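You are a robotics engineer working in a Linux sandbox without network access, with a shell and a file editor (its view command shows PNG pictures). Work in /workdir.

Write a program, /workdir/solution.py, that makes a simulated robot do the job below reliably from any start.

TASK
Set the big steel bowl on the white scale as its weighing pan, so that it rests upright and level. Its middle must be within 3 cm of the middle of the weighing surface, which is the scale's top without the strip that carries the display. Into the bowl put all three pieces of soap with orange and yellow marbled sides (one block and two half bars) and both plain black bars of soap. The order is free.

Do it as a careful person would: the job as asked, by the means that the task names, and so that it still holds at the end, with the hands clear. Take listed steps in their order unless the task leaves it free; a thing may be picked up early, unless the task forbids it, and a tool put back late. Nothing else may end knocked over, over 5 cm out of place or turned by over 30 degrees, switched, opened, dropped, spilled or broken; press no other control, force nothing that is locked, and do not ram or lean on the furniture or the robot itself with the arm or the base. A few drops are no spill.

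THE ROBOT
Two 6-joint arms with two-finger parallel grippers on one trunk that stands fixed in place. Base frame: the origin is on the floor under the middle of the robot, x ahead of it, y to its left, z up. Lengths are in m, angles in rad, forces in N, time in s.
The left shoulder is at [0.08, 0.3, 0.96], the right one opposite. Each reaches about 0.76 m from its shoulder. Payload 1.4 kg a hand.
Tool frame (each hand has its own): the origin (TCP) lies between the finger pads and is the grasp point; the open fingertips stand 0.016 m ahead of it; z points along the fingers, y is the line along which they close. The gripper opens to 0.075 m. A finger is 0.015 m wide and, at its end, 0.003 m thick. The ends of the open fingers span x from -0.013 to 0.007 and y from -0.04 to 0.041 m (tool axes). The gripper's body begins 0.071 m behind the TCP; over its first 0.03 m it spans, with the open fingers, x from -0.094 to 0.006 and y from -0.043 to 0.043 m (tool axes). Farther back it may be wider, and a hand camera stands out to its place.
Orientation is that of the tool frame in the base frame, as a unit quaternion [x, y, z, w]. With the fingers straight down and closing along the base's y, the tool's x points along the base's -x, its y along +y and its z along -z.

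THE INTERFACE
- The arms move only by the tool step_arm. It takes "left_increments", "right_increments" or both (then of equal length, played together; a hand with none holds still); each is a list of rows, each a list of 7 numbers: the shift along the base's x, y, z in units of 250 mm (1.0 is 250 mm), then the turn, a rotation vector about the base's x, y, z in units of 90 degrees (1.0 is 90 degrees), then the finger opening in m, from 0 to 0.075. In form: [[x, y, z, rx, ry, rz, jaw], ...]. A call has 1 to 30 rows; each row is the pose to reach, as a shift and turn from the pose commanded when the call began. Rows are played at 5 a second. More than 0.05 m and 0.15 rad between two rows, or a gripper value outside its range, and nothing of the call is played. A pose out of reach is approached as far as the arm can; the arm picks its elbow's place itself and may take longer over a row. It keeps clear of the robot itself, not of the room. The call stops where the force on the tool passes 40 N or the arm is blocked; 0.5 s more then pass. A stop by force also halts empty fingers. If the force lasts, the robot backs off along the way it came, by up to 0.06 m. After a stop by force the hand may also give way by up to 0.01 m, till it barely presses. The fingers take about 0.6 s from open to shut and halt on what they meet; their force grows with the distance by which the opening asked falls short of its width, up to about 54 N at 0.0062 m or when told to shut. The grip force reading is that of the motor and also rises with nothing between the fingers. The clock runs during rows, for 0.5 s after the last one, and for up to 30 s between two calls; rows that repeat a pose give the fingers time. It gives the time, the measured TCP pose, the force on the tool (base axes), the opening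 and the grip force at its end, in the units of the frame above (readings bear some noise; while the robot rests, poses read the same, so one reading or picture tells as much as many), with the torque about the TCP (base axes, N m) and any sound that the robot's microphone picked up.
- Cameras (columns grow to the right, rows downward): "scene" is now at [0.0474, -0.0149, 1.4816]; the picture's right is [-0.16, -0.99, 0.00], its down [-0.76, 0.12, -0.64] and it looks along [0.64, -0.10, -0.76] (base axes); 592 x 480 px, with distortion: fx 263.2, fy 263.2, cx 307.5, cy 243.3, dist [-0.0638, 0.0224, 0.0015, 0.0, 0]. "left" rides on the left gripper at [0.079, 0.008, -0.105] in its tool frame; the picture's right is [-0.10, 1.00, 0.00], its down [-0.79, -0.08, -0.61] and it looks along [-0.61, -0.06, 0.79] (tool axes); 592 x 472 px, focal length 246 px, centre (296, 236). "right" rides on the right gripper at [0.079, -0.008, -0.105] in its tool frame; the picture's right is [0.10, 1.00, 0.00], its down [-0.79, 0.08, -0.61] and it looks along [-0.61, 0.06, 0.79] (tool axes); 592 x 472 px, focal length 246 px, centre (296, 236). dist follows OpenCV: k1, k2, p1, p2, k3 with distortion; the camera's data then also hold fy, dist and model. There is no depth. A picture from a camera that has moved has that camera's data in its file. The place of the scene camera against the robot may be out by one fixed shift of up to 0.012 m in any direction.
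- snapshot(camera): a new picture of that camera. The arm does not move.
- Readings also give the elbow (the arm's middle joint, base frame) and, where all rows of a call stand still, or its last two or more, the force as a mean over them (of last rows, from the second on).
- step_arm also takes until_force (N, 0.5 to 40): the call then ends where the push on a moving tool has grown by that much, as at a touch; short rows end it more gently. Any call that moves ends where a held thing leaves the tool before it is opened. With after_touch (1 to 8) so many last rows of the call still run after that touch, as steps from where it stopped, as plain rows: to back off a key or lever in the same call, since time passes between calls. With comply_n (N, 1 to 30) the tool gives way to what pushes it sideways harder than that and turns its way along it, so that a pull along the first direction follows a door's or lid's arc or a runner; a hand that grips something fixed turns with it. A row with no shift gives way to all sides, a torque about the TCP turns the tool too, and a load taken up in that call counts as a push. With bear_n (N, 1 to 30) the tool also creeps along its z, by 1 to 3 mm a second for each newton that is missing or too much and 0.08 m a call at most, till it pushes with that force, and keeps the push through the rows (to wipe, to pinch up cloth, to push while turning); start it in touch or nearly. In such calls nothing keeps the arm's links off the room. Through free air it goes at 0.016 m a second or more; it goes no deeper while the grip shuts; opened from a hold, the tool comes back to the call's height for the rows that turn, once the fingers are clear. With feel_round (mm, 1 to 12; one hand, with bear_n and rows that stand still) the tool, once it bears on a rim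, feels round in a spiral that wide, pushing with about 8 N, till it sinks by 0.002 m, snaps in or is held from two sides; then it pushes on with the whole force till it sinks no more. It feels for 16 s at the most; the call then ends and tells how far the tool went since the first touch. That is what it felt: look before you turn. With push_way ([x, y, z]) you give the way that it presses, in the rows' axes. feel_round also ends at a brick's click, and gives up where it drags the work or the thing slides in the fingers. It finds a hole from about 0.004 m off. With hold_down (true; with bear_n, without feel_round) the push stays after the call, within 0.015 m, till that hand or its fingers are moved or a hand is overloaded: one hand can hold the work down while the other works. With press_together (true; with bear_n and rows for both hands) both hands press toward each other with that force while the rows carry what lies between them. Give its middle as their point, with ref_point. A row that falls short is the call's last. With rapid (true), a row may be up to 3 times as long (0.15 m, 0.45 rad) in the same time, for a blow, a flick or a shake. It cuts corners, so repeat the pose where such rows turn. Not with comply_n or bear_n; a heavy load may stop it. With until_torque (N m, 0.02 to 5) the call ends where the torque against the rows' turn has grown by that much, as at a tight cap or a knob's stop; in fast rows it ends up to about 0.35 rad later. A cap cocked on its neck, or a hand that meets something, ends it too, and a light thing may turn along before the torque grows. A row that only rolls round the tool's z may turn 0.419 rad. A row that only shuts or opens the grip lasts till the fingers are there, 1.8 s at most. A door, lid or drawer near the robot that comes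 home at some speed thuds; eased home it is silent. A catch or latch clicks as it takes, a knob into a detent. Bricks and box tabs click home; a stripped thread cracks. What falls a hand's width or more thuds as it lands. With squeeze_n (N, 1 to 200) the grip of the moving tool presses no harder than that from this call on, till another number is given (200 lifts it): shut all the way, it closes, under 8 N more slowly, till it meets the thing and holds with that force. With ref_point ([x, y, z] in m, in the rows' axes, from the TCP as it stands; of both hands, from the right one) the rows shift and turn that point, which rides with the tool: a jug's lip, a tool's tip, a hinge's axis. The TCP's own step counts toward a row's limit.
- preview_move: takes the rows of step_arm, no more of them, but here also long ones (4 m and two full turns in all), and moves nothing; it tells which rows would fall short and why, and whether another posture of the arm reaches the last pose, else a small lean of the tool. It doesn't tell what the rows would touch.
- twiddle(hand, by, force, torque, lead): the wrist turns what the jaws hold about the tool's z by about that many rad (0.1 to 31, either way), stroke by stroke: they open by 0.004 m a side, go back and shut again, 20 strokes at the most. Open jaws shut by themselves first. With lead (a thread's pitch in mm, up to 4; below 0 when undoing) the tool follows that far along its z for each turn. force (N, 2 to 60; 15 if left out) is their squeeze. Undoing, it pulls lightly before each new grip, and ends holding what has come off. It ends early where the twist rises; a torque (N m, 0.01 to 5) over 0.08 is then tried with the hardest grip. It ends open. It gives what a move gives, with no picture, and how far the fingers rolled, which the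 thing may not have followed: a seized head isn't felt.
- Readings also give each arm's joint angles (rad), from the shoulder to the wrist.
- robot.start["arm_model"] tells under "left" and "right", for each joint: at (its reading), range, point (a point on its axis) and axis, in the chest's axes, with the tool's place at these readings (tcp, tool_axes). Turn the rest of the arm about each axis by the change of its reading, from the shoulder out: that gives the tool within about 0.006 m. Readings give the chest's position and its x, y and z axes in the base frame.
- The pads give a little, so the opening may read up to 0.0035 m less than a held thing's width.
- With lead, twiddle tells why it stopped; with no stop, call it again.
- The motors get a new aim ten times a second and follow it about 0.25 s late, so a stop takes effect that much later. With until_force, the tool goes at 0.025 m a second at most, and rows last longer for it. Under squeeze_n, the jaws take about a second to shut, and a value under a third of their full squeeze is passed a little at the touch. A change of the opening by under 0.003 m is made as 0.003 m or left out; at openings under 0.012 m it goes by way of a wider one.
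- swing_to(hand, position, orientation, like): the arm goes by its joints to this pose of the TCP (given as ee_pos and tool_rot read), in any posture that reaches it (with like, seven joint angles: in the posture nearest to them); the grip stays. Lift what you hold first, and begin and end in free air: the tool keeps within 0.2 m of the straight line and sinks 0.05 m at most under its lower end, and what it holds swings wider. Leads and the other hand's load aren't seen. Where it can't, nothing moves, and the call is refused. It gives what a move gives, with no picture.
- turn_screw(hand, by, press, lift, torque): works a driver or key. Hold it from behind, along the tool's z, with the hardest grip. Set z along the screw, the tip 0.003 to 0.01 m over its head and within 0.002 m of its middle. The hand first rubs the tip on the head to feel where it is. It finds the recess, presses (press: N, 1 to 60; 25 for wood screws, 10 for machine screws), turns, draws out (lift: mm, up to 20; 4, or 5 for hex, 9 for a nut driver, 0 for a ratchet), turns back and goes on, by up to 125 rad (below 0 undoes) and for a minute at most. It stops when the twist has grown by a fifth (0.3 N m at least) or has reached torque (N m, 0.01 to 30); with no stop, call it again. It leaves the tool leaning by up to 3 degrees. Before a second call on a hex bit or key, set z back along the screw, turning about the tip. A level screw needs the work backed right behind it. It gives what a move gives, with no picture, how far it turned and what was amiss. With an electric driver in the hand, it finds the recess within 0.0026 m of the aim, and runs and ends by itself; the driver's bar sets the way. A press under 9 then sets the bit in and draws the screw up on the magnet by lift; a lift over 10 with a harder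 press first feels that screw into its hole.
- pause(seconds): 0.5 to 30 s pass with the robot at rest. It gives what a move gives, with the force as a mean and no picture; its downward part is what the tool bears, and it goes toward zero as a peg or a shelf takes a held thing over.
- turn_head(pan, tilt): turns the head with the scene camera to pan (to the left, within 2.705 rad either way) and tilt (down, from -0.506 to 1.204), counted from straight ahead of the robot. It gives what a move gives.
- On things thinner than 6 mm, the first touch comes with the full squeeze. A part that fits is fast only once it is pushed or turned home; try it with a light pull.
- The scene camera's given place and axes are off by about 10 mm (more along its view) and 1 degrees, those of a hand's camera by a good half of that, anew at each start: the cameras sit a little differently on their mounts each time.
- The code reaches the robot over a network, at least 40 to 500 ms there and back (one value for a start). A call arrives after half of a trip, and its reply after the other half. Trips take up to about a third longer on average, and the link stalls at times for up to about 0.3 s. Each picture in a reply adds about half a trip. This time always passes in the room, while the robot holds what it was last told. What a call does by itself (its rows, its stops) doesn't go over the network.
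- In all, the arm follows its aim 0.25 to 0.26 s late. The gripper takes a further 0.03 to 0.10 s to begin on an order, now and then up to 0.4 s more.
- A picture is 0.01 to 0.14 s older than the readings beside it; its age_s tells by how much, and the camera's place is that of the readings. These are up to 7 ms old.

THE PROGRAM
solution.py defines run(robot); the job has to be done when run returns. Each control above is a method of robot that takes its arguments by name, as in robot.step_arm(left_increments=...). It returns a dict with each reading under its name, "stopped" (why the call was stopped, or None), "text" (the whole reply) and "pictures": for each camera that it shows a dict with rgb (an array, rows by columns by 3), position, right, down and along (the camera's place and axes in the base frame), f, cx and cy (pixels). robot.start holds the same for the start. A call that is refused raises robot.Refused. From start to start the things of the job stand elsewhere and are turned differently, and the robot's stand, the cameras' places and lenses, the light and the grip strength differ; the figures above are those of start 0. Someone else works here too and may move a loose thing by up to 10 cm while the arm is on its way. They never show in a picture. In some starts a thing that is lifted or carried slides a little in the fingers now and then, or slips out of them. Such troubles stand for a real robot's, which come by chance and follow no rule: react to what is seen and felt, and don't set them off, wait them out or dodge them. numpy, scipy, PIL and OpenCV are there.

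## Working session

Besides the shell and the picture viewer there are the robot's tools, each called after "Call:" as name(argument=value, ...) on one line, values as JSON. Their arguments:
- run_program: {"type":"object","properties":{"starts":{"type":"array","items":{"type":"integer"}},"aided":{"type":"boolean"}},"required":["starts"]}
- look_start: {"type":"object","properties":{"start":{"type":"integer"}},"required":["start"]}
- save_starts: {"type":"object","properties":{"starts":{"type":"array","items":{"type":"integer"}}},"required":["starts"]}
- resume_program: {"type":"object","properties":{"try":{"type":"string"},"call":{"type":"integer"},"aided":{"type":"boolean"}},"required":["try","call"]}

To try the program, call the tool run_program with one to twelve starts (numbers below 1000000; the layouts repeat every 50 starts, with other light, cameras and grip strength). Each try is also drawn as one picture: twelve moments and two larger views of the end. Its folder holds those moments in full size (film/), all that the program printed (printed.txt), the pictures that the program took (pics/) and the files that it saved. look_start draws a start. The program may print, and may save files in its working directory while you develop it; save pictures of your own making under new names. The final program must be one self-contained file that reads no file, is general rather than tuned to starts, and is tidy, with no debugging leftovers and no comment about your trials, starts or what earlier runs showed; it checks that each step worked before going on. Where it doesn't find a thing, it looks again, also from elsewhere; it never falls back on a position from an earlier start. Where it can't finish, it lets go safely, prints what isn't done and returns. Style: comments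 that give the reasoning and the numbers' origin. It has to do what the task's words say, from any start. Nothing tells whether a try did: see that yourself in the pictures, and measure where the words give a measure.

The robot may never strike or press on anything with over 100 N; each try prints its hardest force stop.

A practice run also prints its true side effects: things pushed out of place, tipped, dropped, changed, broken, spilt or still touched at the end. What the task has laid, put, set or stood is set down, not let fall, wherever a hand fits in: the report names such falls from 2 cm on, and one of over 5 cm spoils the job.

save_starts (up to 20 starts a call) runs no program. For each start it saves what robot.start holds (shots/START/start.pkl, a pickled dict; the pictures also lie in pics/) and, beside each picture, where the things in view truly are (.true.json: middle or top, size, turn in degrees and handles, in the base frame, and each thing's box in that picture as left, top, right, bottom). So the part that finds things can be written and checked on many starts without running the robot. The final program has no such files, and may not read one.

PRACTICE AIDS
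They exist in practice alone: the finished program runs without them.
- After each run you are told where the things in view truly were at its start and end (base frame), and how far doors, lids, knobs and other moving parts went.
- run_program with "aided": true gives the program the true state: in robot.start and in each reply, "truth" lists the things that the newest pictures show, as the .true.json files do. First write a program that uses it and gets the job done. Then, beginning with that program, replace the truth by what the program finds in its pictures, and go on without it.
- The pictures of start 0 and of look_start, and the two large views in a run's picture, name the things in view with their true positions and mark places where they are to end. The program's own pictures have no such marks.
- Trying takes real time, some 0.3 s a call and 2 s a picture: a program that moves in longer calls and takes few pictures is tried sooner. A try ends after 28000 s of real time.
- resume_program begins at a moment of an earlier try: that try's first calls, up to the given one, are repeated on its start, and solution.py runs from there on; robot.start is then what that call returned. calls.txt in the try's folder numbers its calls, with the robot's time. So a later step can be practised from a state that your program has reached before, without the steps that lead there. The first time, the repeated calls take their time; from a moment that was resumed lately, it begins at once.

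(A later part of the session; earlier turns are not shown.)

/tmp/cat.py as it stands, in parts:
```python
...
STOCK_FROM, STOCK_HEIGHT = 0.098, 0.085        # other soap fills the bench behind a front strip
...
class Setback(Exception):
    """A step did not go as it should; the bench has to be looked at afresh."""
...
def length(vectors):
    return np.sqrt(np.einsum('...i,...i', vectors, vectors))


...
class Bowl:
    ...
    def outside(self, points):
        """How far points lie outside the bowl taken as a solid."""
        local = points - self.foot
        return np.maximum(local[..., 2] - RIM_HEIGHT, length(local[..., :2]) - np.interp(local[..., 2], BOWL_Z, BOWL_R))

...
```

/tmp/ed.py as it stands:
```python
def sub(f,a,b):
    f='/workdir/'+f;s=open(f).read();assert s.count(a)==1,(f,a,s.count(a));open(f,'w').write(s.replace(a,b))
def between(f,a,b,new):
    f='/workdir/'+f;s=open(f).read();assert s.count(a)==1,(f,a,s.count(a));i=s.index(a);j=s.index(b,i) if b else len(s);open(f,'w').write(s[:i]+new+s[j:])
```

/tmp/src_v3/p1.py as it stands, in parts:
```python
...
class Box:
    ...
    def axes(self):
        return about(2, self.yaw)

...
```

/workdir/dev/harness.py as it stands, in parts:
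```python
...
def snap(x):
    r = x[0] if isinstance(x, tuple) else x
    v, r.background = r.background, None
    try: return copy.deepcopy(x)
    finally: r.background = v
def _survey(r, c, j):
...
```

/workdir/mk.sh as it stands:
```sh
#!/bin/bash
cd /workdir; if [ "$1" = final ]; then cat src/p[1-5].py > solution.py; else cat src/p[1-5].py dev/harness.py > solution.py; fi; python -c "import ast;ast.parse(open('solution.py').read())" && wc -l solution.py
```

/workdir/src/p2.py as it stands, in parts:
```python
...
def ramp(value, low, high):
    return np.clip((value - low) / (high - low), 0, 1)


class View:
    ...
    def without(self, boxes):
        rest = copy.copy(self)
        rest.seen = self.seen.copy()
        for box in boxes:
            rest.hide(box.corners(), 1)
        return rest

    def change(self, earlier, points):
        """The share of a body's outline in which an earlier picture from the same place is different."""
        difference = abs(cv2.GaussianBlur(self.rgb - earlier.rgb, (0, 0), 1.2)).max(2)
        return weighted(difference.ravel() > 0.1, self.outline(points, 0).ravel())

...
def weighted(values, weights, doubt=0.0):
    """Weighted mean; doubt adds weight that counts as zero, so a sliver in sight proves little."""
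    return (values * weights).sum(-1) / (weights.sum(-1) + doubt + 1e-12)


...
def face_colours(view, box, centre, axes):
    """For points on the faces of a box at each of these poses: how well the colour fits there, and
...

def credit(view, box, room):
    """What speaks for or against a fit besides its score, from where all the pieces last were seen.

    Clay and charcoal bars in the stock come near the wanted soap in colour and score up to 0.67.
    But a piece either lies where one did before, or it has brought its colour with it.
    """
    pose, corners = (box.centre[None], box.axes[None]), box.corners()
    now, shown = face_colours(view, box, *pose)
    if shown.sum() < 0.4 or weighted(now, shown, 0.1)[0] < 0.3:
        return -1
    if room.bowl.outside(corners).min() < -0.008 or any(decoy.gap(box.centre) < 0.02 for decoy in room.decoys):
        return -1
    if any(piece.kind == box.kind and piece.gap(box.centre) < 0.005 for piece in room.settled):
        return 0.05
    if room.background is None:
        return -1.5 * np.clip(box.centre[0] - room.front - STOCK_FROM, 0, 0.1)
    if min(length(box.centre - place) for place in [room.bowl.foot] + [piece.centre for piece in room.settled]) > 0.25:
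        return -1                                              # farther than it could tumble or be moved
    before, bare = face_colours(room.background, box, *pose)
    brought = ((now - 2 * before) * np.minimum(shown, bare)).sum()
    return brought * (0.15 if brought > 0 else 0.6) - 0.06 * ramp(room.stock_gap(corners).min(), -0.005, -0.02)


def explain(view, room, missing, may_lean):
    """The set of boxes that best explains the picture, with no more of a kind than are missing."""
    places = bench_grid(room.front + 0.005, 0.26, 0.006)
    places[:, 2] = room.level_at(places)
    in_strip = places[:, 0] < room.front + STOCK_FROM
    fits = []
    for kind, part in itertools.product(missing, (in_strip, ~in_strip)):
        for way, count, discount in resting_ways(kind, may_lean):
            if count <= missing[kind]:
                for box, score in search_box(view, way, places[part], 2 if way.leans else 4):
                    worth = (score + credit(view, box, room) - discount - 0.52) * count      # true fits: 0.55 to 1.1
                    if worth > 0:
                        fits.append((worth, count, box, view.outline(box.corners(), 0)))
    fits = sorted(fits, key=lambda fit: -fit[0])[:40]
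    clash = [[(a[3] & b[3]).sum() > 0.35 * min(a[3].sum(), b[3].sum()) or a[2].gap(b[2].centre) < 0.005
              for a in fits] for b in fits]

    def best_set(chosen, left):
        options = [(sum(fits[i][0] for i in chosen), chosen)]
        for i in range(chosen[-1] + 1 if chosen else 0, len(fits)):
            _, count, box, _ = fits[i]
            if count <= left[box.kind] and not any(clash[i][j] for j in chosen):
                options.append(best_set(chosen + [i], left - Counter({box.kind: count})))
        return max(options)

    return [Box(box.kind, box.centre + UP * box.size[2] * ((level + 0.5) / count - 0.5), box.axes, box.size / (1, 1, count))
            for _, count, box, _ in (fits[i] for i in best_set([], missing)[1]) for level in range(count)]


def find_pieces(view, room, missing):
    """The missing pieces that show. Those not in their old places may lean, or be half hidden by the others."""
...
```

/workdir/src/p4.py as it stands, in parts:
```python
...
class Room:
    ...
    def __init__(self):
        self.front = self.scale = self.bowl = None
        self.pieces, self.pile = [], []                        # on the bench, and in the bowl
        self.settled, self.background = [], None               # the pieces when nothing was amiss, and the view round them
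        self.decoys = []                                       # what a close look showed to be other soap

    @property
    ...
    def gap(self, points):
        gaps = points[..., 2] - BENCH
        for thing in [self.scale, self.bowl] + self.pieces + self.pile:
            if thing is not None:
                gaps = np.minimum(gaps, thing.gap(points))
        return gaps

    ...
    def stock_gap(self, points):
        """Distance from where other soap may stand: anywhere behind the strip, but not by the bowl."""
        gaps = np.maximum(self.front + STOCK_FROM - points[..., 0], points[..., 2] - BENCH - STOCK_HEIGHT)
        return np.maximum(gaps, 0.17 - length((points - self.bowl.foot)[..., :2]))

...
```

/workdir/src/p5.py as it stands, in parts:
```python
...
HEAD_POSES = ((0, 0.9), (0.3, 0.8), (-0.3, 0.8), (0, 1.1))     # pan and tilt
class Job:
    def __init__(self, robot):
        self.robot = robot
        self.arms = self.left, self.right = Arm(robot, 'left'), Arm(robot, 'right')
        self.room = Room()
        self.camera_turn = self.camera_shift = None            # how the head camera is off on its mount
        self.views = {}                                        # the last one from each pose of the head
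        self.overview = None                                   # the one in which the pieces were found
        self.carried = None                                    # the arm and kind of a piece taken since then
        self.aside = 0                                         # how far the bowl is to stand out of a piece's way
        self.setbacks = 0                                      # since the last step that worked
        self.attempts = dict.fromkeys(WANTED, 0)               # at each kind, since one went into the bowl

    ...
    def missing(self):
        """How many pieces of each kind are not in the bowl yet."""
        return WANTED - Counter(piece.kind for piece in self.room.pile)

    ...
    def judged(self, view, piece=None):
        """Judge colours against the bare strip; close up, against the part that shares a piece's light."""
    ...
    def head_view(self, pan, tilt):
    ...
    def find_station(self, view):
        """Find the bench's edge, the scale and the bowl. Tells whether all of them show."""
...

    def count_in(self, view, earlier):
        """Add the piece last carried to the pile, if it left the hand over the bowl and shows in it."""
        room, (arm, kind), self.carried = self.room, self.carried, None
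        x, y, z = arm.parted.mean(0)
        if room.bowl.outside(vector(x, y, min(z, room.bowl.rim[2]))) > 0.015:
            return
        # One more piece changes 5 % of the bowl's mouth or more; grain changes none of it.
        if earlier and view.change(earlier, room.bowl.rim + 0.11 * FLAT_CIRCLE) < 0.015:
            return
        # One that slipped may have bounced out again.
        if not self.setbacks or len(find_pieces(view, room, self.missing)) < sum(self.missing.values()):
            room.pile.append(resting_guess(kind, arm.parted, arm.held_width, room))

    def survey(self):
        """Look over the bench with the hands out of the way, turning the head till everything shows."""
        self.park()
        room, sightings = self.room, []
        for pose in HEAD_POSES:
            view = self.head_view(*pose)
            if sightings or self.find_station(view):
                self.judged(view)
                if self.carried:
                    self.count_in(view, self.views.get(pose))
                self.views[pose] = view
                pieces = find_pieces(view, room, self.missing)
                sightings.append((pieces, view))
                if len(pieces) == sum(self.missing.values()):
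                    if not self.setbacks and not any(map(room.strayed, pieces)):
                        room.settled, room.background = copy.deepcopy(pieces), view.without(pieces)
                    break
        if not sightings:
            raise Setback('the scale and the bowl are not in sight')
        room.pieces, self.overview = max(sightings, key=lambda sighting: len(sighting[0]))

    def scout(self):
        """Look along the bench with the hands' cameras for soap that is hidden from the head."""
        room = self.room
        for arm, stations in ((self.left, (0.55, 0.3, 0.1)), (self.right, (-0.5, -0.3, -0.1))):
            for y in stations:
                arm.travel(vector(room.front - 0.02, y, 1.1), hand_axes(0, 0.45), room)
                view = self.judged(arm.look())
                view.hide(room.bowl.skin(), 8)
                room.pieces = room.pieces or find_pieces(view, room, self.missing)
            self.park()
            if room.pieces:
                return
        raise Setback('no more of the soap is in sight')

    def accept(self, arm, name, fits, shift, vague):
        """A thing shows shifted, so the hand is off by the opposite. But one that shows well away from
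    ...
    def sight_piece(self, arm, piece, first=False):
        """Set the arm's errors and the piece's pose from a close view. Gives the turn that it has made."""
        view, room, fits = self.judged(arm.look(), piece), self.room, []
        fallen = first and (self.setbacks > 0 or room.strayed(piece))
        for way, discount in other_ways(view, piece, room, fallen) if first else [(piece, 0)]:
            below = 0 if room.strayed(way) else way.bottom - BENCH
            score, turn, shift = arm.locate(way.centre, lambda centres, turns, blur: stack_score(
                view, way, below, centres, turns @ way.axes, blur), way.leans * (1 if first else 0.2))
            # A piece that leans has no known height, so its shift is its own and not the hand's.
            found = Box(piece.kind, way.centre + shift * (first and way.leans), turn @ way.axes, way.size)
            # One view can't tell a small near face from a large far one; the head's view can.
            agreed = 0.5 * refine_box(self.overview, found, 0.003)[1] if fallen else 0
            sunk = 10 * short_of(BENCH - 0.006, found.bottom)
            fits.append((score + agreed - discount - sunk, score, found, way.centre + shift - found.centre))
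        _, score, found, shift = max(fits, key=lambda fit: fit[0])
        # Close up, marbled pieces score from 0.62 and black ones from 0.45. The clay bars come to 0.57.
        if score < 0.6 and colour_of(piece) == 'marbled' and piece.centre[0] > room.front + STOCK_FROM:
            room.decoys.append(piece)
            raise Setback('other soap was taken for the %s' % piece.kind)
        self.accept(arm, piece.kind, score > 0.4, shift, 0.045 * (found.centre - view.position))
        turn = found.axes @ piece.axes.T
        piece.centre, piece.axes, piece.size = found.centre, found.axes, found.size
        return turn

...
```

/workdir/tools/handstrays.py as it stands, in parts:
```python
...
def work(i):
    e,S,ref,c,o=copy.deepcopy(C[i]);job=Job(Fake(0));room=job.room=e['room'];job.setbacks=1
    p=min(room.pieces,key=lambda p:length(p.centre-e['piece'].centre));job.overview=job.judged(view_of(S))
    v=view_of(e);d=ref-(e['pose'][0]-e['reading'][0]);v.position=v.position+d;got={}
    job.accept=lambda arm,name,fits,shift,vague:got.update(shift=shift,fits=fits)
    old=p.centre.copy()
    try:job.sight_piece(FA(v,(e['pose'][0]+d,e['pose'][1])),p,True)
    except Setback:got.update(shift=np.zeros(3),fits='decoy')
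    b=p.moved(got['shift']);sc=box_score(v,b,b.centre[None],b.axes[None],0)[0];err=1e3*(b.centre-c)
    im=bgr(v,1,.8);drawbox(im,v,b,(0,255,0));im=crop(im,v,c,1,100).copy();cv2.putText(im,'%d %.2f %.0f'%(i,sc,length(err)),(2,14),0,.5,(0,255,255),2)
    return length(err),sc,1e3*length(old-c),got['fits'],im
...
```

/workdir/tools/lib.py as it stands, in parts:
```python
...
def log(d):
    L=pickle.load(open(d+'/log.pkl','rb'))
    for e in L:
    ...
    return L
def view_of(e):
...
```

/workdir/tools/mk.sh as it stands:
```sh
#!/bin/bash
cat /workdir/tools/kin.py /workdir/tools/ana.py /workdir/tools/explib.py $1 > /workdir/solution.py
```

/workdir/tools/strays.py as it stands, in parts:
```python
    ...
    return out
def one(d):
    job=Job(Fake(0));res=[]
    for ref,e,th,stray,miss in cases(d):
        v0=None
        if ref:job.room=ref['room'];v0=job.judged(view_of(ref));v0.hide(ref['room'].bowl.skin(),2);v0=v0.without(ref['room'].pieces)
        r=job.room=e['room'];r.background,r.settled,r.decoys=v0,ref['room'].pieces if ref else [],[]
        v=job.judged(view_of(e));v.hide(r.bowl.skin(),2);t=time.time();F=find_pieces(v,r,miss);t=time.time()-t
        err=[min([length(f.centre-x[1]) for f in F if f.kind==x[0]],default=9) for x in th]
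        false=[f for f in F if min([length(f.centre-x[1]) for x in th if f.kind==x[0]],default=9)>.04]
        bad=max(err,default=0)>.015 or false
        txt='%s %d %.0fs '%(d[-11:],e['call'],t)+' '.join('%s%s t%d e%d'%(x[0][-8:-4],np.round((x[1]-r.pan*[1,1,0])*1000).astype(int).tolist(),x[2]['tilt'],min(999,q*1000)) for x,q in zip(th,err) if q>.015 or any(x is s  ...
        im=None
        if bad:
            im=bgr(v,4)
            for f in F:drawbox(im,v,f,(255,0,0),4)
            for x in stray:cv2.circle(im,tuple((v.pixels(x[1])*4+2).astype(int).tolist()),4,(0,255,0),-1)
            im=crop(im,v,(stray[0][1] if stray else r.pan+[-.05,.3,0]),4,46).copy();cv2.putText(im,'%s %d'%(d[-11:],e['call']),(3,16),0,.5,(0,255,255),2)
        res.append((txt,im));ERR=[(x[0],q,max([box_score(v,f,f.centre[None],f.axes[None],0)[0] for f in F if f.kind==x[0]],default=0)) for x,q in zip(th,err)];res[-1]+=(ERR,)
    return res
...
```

View /workdir/view/a.png

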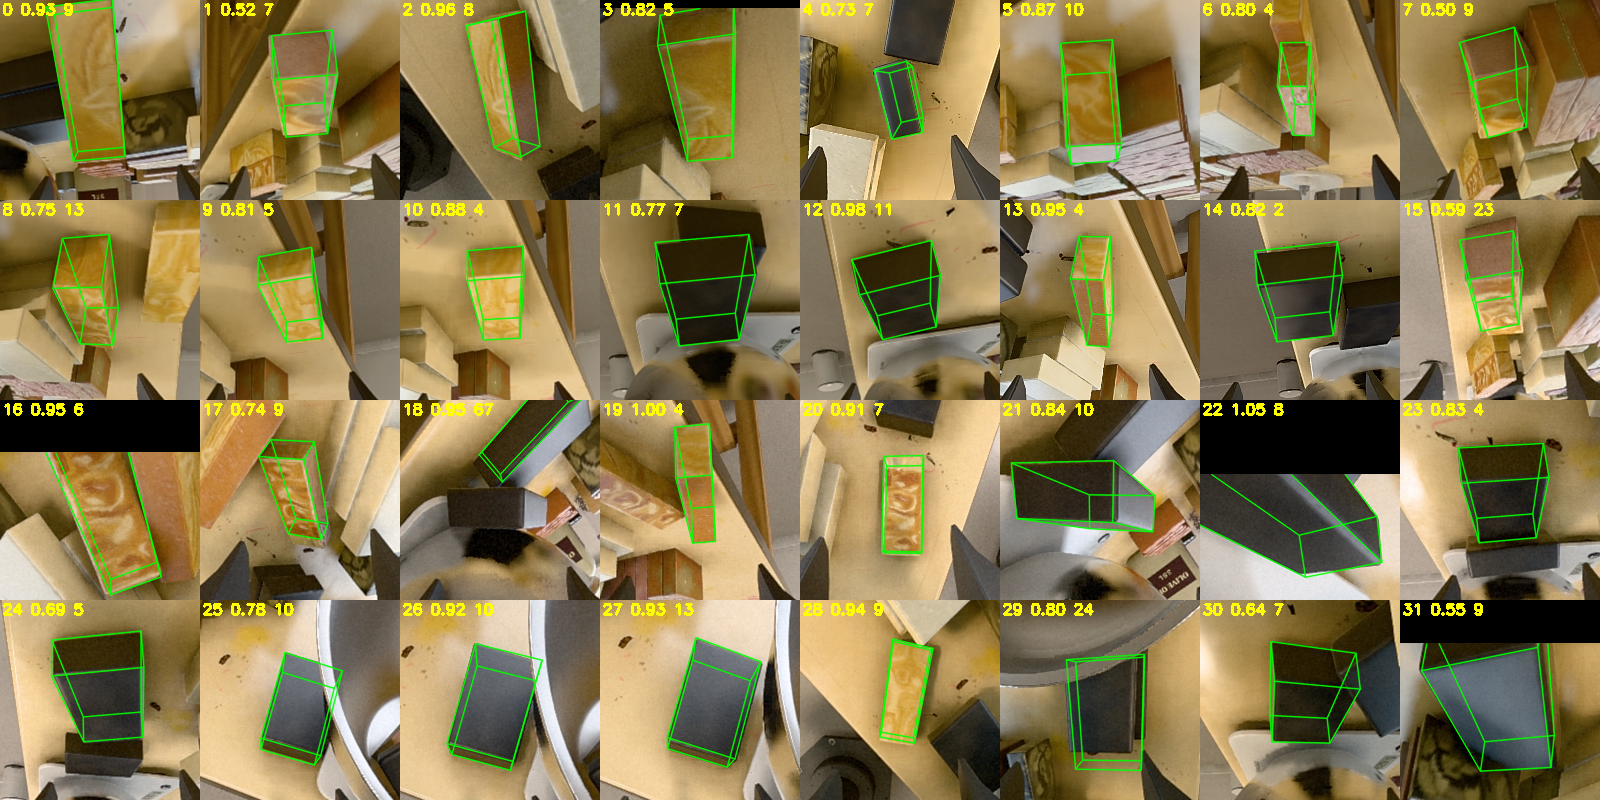

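```bash
cd /workdir; OMP_NUM_THREADS=1 python tools/strays.py "024*" "023_start34" "022_start31" > /tmp/s_old.txt; cat > /tmp/e3.py <<'E'
exec(open('/tmp/ed.py').read())
between('src/p2.py',"def credit(view, box, room):","def explain(",'''def credit(view, box, room):
    """What speaks for or against a fit besides its score, from where all the pieces last were seen.

    Clay and charcoal bars in the stock come near the wanted soap in colour and score up to 0.67.
    But a piece either lies where one did before, or it has brought its colour with it.
    """
    pose, corners = (box.centre[None], box.axes[None]), box.corners()
    now, shown = face_colours(view, box, *pose)
    if shown.sum() < 0.4 or weighted(now, shown, 0.1)[0] < 0.3 or room.bowl.outside(corners).min() < -0.008:
        return -1
    if any(piece.kind == box.kind and piece.gap(box.centre) < 0.005 for piece in room.settled):
        return 0.05
    if room.background is None:
        return -1.5 * np.clip(box.centre[0] - room.front - STOCK_FROM, 0, 0.1)
    if min(length(box.centre - place) for place in [room.bowl.foot] + [piece.centre for piece in room.settled]) > 0.25:
        return -1                                              # farther than it could tumble or be moved
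    if room.stock_gap(corners).min() < -0.01 and room.view.change(room.background, corners) < 0.25:
        return -1
    before, bare = face_colours(room.background, box, *pose)
    brought = ((now - 2 * before) * np.minimum(shown, bare)).sum()
    return brought * (0.15 if brought > 0 else 0.6) - 0.06 * ramp(room.stock_gap(corners).min(), -0.005, -0.02)


''')
sub('src/p4.py',"        self.decoys = []                                       # what a close look showed to be other soap\n","")
sub('src/p4.py',"        self.settled, self.background = [], None               # the pieces when nothing was amiss, and the view round them\n","        self.view = None                                       # the head's last view of it all\n        self.settled, self.background = [], None               # the pieces when nothing was amiss, and the view round them\n")
between('src/p5.py',"        self.views = {} ","        self.carried = None ","")
sub('src/p5.py',"# the arm and kind of a piece taken since then","# the arm and kind of a piece taken since the last survey")
between('src/p5.py',"        # Close up, marbled pieces score from 0.62","        self.accept(arm, piece.kind","        # Close up, a piece scores about 0.8, and the block seen on its slanted end 0.45.\n")
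sub('src/p5.py',"self.overview, found","room.view, found")
sub('src/p5.py',"    def count_in(self, view, earlier):","    def count_in(self, view):")
sub('src/p5.py',"if earlier and view.change(earlier, room.bowl.rim","if view.change(earlier, room.bowl.rim")
sub('src/p5.py',"    def count_in(self, view):","    def count_in(self, view, earlier):")
between('src/p5.py',"        room, sightings = self.room, []","    def scout(self):",'''        room, sightings = self.room, []
        for pose in HEAD_POSES:
            view = self.head_view(*pose)
            if not sightings:
                if not self.find_station(view):
                    continue
                room.view, earlier = view, room.view
            self.judged(view)
            if self.carried:
                self.count_in(view, earlier)
            pieces = find_pieces(view, room, self.missing)
            sightings.append(pieces)
            if len(pieces) == sum(self.missing.values()):
                if not self.setbacks and not any(map(room.strayed, pieces)):
                    room.settled, room.background = copy.deepcopy(pieces), room.view.without(pieces)
                break
        if not sightings:
            raise Setback('the scale and the bowl are not in sight')
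        room.pieces = max(sightings, key=len)

''')
sub('dev/harness.py',"""    v, r.background = r.background, None
    try: return copy.deepcopy(x)
    finally: r.background = v""","""    v, w, r.background, r.view = r.background, r.view, None, None
    try: return copy.deepcopy(x)
    finally: r.background, r.view = v, w""")
sub('tools/handstrays.py',"job.overview=","room.view=")
sub('tools/strays.py',"v=job.judged(view_of(e));v.hide","v=r.view=job.judged(view_of(e));v.hide")
sub('tools/strays.py',"        v=r.view=","        if ref and length(np.subtract(e['pic']['along'],ref['pic']['along']))>.02:e=dict(e,**first_view(d,e))\n        v=r.view=")
sub('tools/strays.py',"def one(d):","""def first_view(d,e):
    fs=[f for f in sorted(glob.glob(d+'/pics/*_scene.json')) if e['call']-8<=int(f.split('/')[-1][:3])<=e['call']+1]
    S=[s for s in log(d) if s['what']=='survey'][0]
    for f in fs:
        j=json.load(open(f))
        if length(np.subtract(j['along'],S['pic']['along']))<.02:
            return dict(pic=dict(S['pic'],rgb=cv2.imread(f[:-4]+'png')[...,::-1]),axes=S['axes'])
    return {}
def one(d):""")
E
python /tmp/e3.py;  OMP_NUM_THREADS=1 python tools/strays.py "024*" "023_start34" "022_start31" > /tmp/s_new.txt; grep -c BAD /tmp/s_old.txt; grep -c ok /tmp/s_old.txt; grep BAD /tmp/s_old.txt | cut -c1-200; echo; grep -c ok /tmp/s_new.txt; grep BAD /tmp/s_new.txt | cut -c1-200
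```

```text
10
19
BAD 024_start26 93 27s half[-103,298,871] t90 e2 ed b[-40,305,882] t90 e999 FALSE half[-35,306,878]
BAD 024_start26 395 11s  FALSE half[10,200,899]
BAD 024_start37 146 14s half[-35,278,895] t52 e31
BAD 024_start37 393 26s half[-52,274,871] t90 e5 half[-99,299,879] t0 e2 lack[-36,102,900] t18 e51
BAD 024_start37 436 24s half[-52,274,871] t90 e7 half[-99,299,879] t0 e5 lack[-34,105,900] t40 e22 lack[-25,156,873] t0 e7
BAD 024_start37 493 22s half[-51,274,871] t90 e3 lack[-34,105,900] t40 e61 lack[-25,156,873] t0 e5
BAD 024_start37 546 11s lack[-34,105,900] t40 e22 lack[-25,156,873] t0 e6
BAD 024_start38 171 14s half[-47,235,873] t90 e36
BAD 024_start38 255 13s lack[-3,210,892] t21 e84
BAD 024_start38 278 13s lack[38,208,890] t20 e95 lack[-18,131,873] t0 e3

17
BAD 024_start26 93 29s half[-103,298,871] t90 e2 ed b[-40,305,882] t90 e999 FALSE half[-35,306,878]
BAD 024_start26 257 14s lack[-34,146,900] t0 e18
BAD 024_start26 344 14s lack[-62,170,874] t1 e51 FALSE lack[-21,139,874]
BAD 024_start37 146 16s half[-35,278,895] t52 e31
BAD 024_start37 393 31s half[-52,274,871] t90 e5 half[-99,299,879] t0 e2 lack[-36,102,900] t18 e51
BAD 024_start37 436 28s half[-52,274,871] t90 e5 half[-99,299,879] t0 e2 lack[-34,105,900] t40 e52 lack[-25,156,873] t0 e8
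BAD 024_start37 493 25s half[-51,274,871] t90 e3 lack[-34,105,900] t40 e38 lack[-25,156,873] t0 e4
BAD 024_start37 546 13s lack[-34,105,900] t40 e58 lack[-25,156,873] t0 e4
BAD 024_start38 171 15s half[-47,235,873] t90 e36
BAD 024_start38 255 14s lack[-3,210,892] t21 e84
BAD 024_start38 278 15s lack[38,208,890] t20 e95 lack[-18,131,873] t0 e3
BAD 023_start34 176 5s  FALSE half[-63,290,878]
```

```bash
cd /workdir; ls; wc -l src/*.py dev/*.py; cat mk.sh; grep -n "DROP" dev/harness.py
```

```text
dev
exp
mk.sh
pics
runs
shots
solution.py
src
start0
tools
view
  188 src/p1.py
  407 src/p2.py
  373 src/p3.py
  284 src/p4.py
  341 src/p5.py
   11 dev/collect.py
  138 dev/harness.py
 1742 total
#!/bin/bash
cd /workdir; if [ "$1" = final ]; then cat src/p[1-5].py > solution.py; else cat src/p[1-5].py dev/harness.py > solution.py; fi; python -c "import ast;ast.parse(open('solution.py').read())" && wc -l solution.py
99:DROP = 0.45
108:            P('DROP at', mm(placed(arm.load, *arm.pose).mean(0) - ST['job'].room.pan * (1, 1, 0)))
115:    if arm.name == 'left' and not ST['job'].setbacks and _rng.random() < DROP: ST['drop'] = _rng.random() + (_rng.random() < .9)
```

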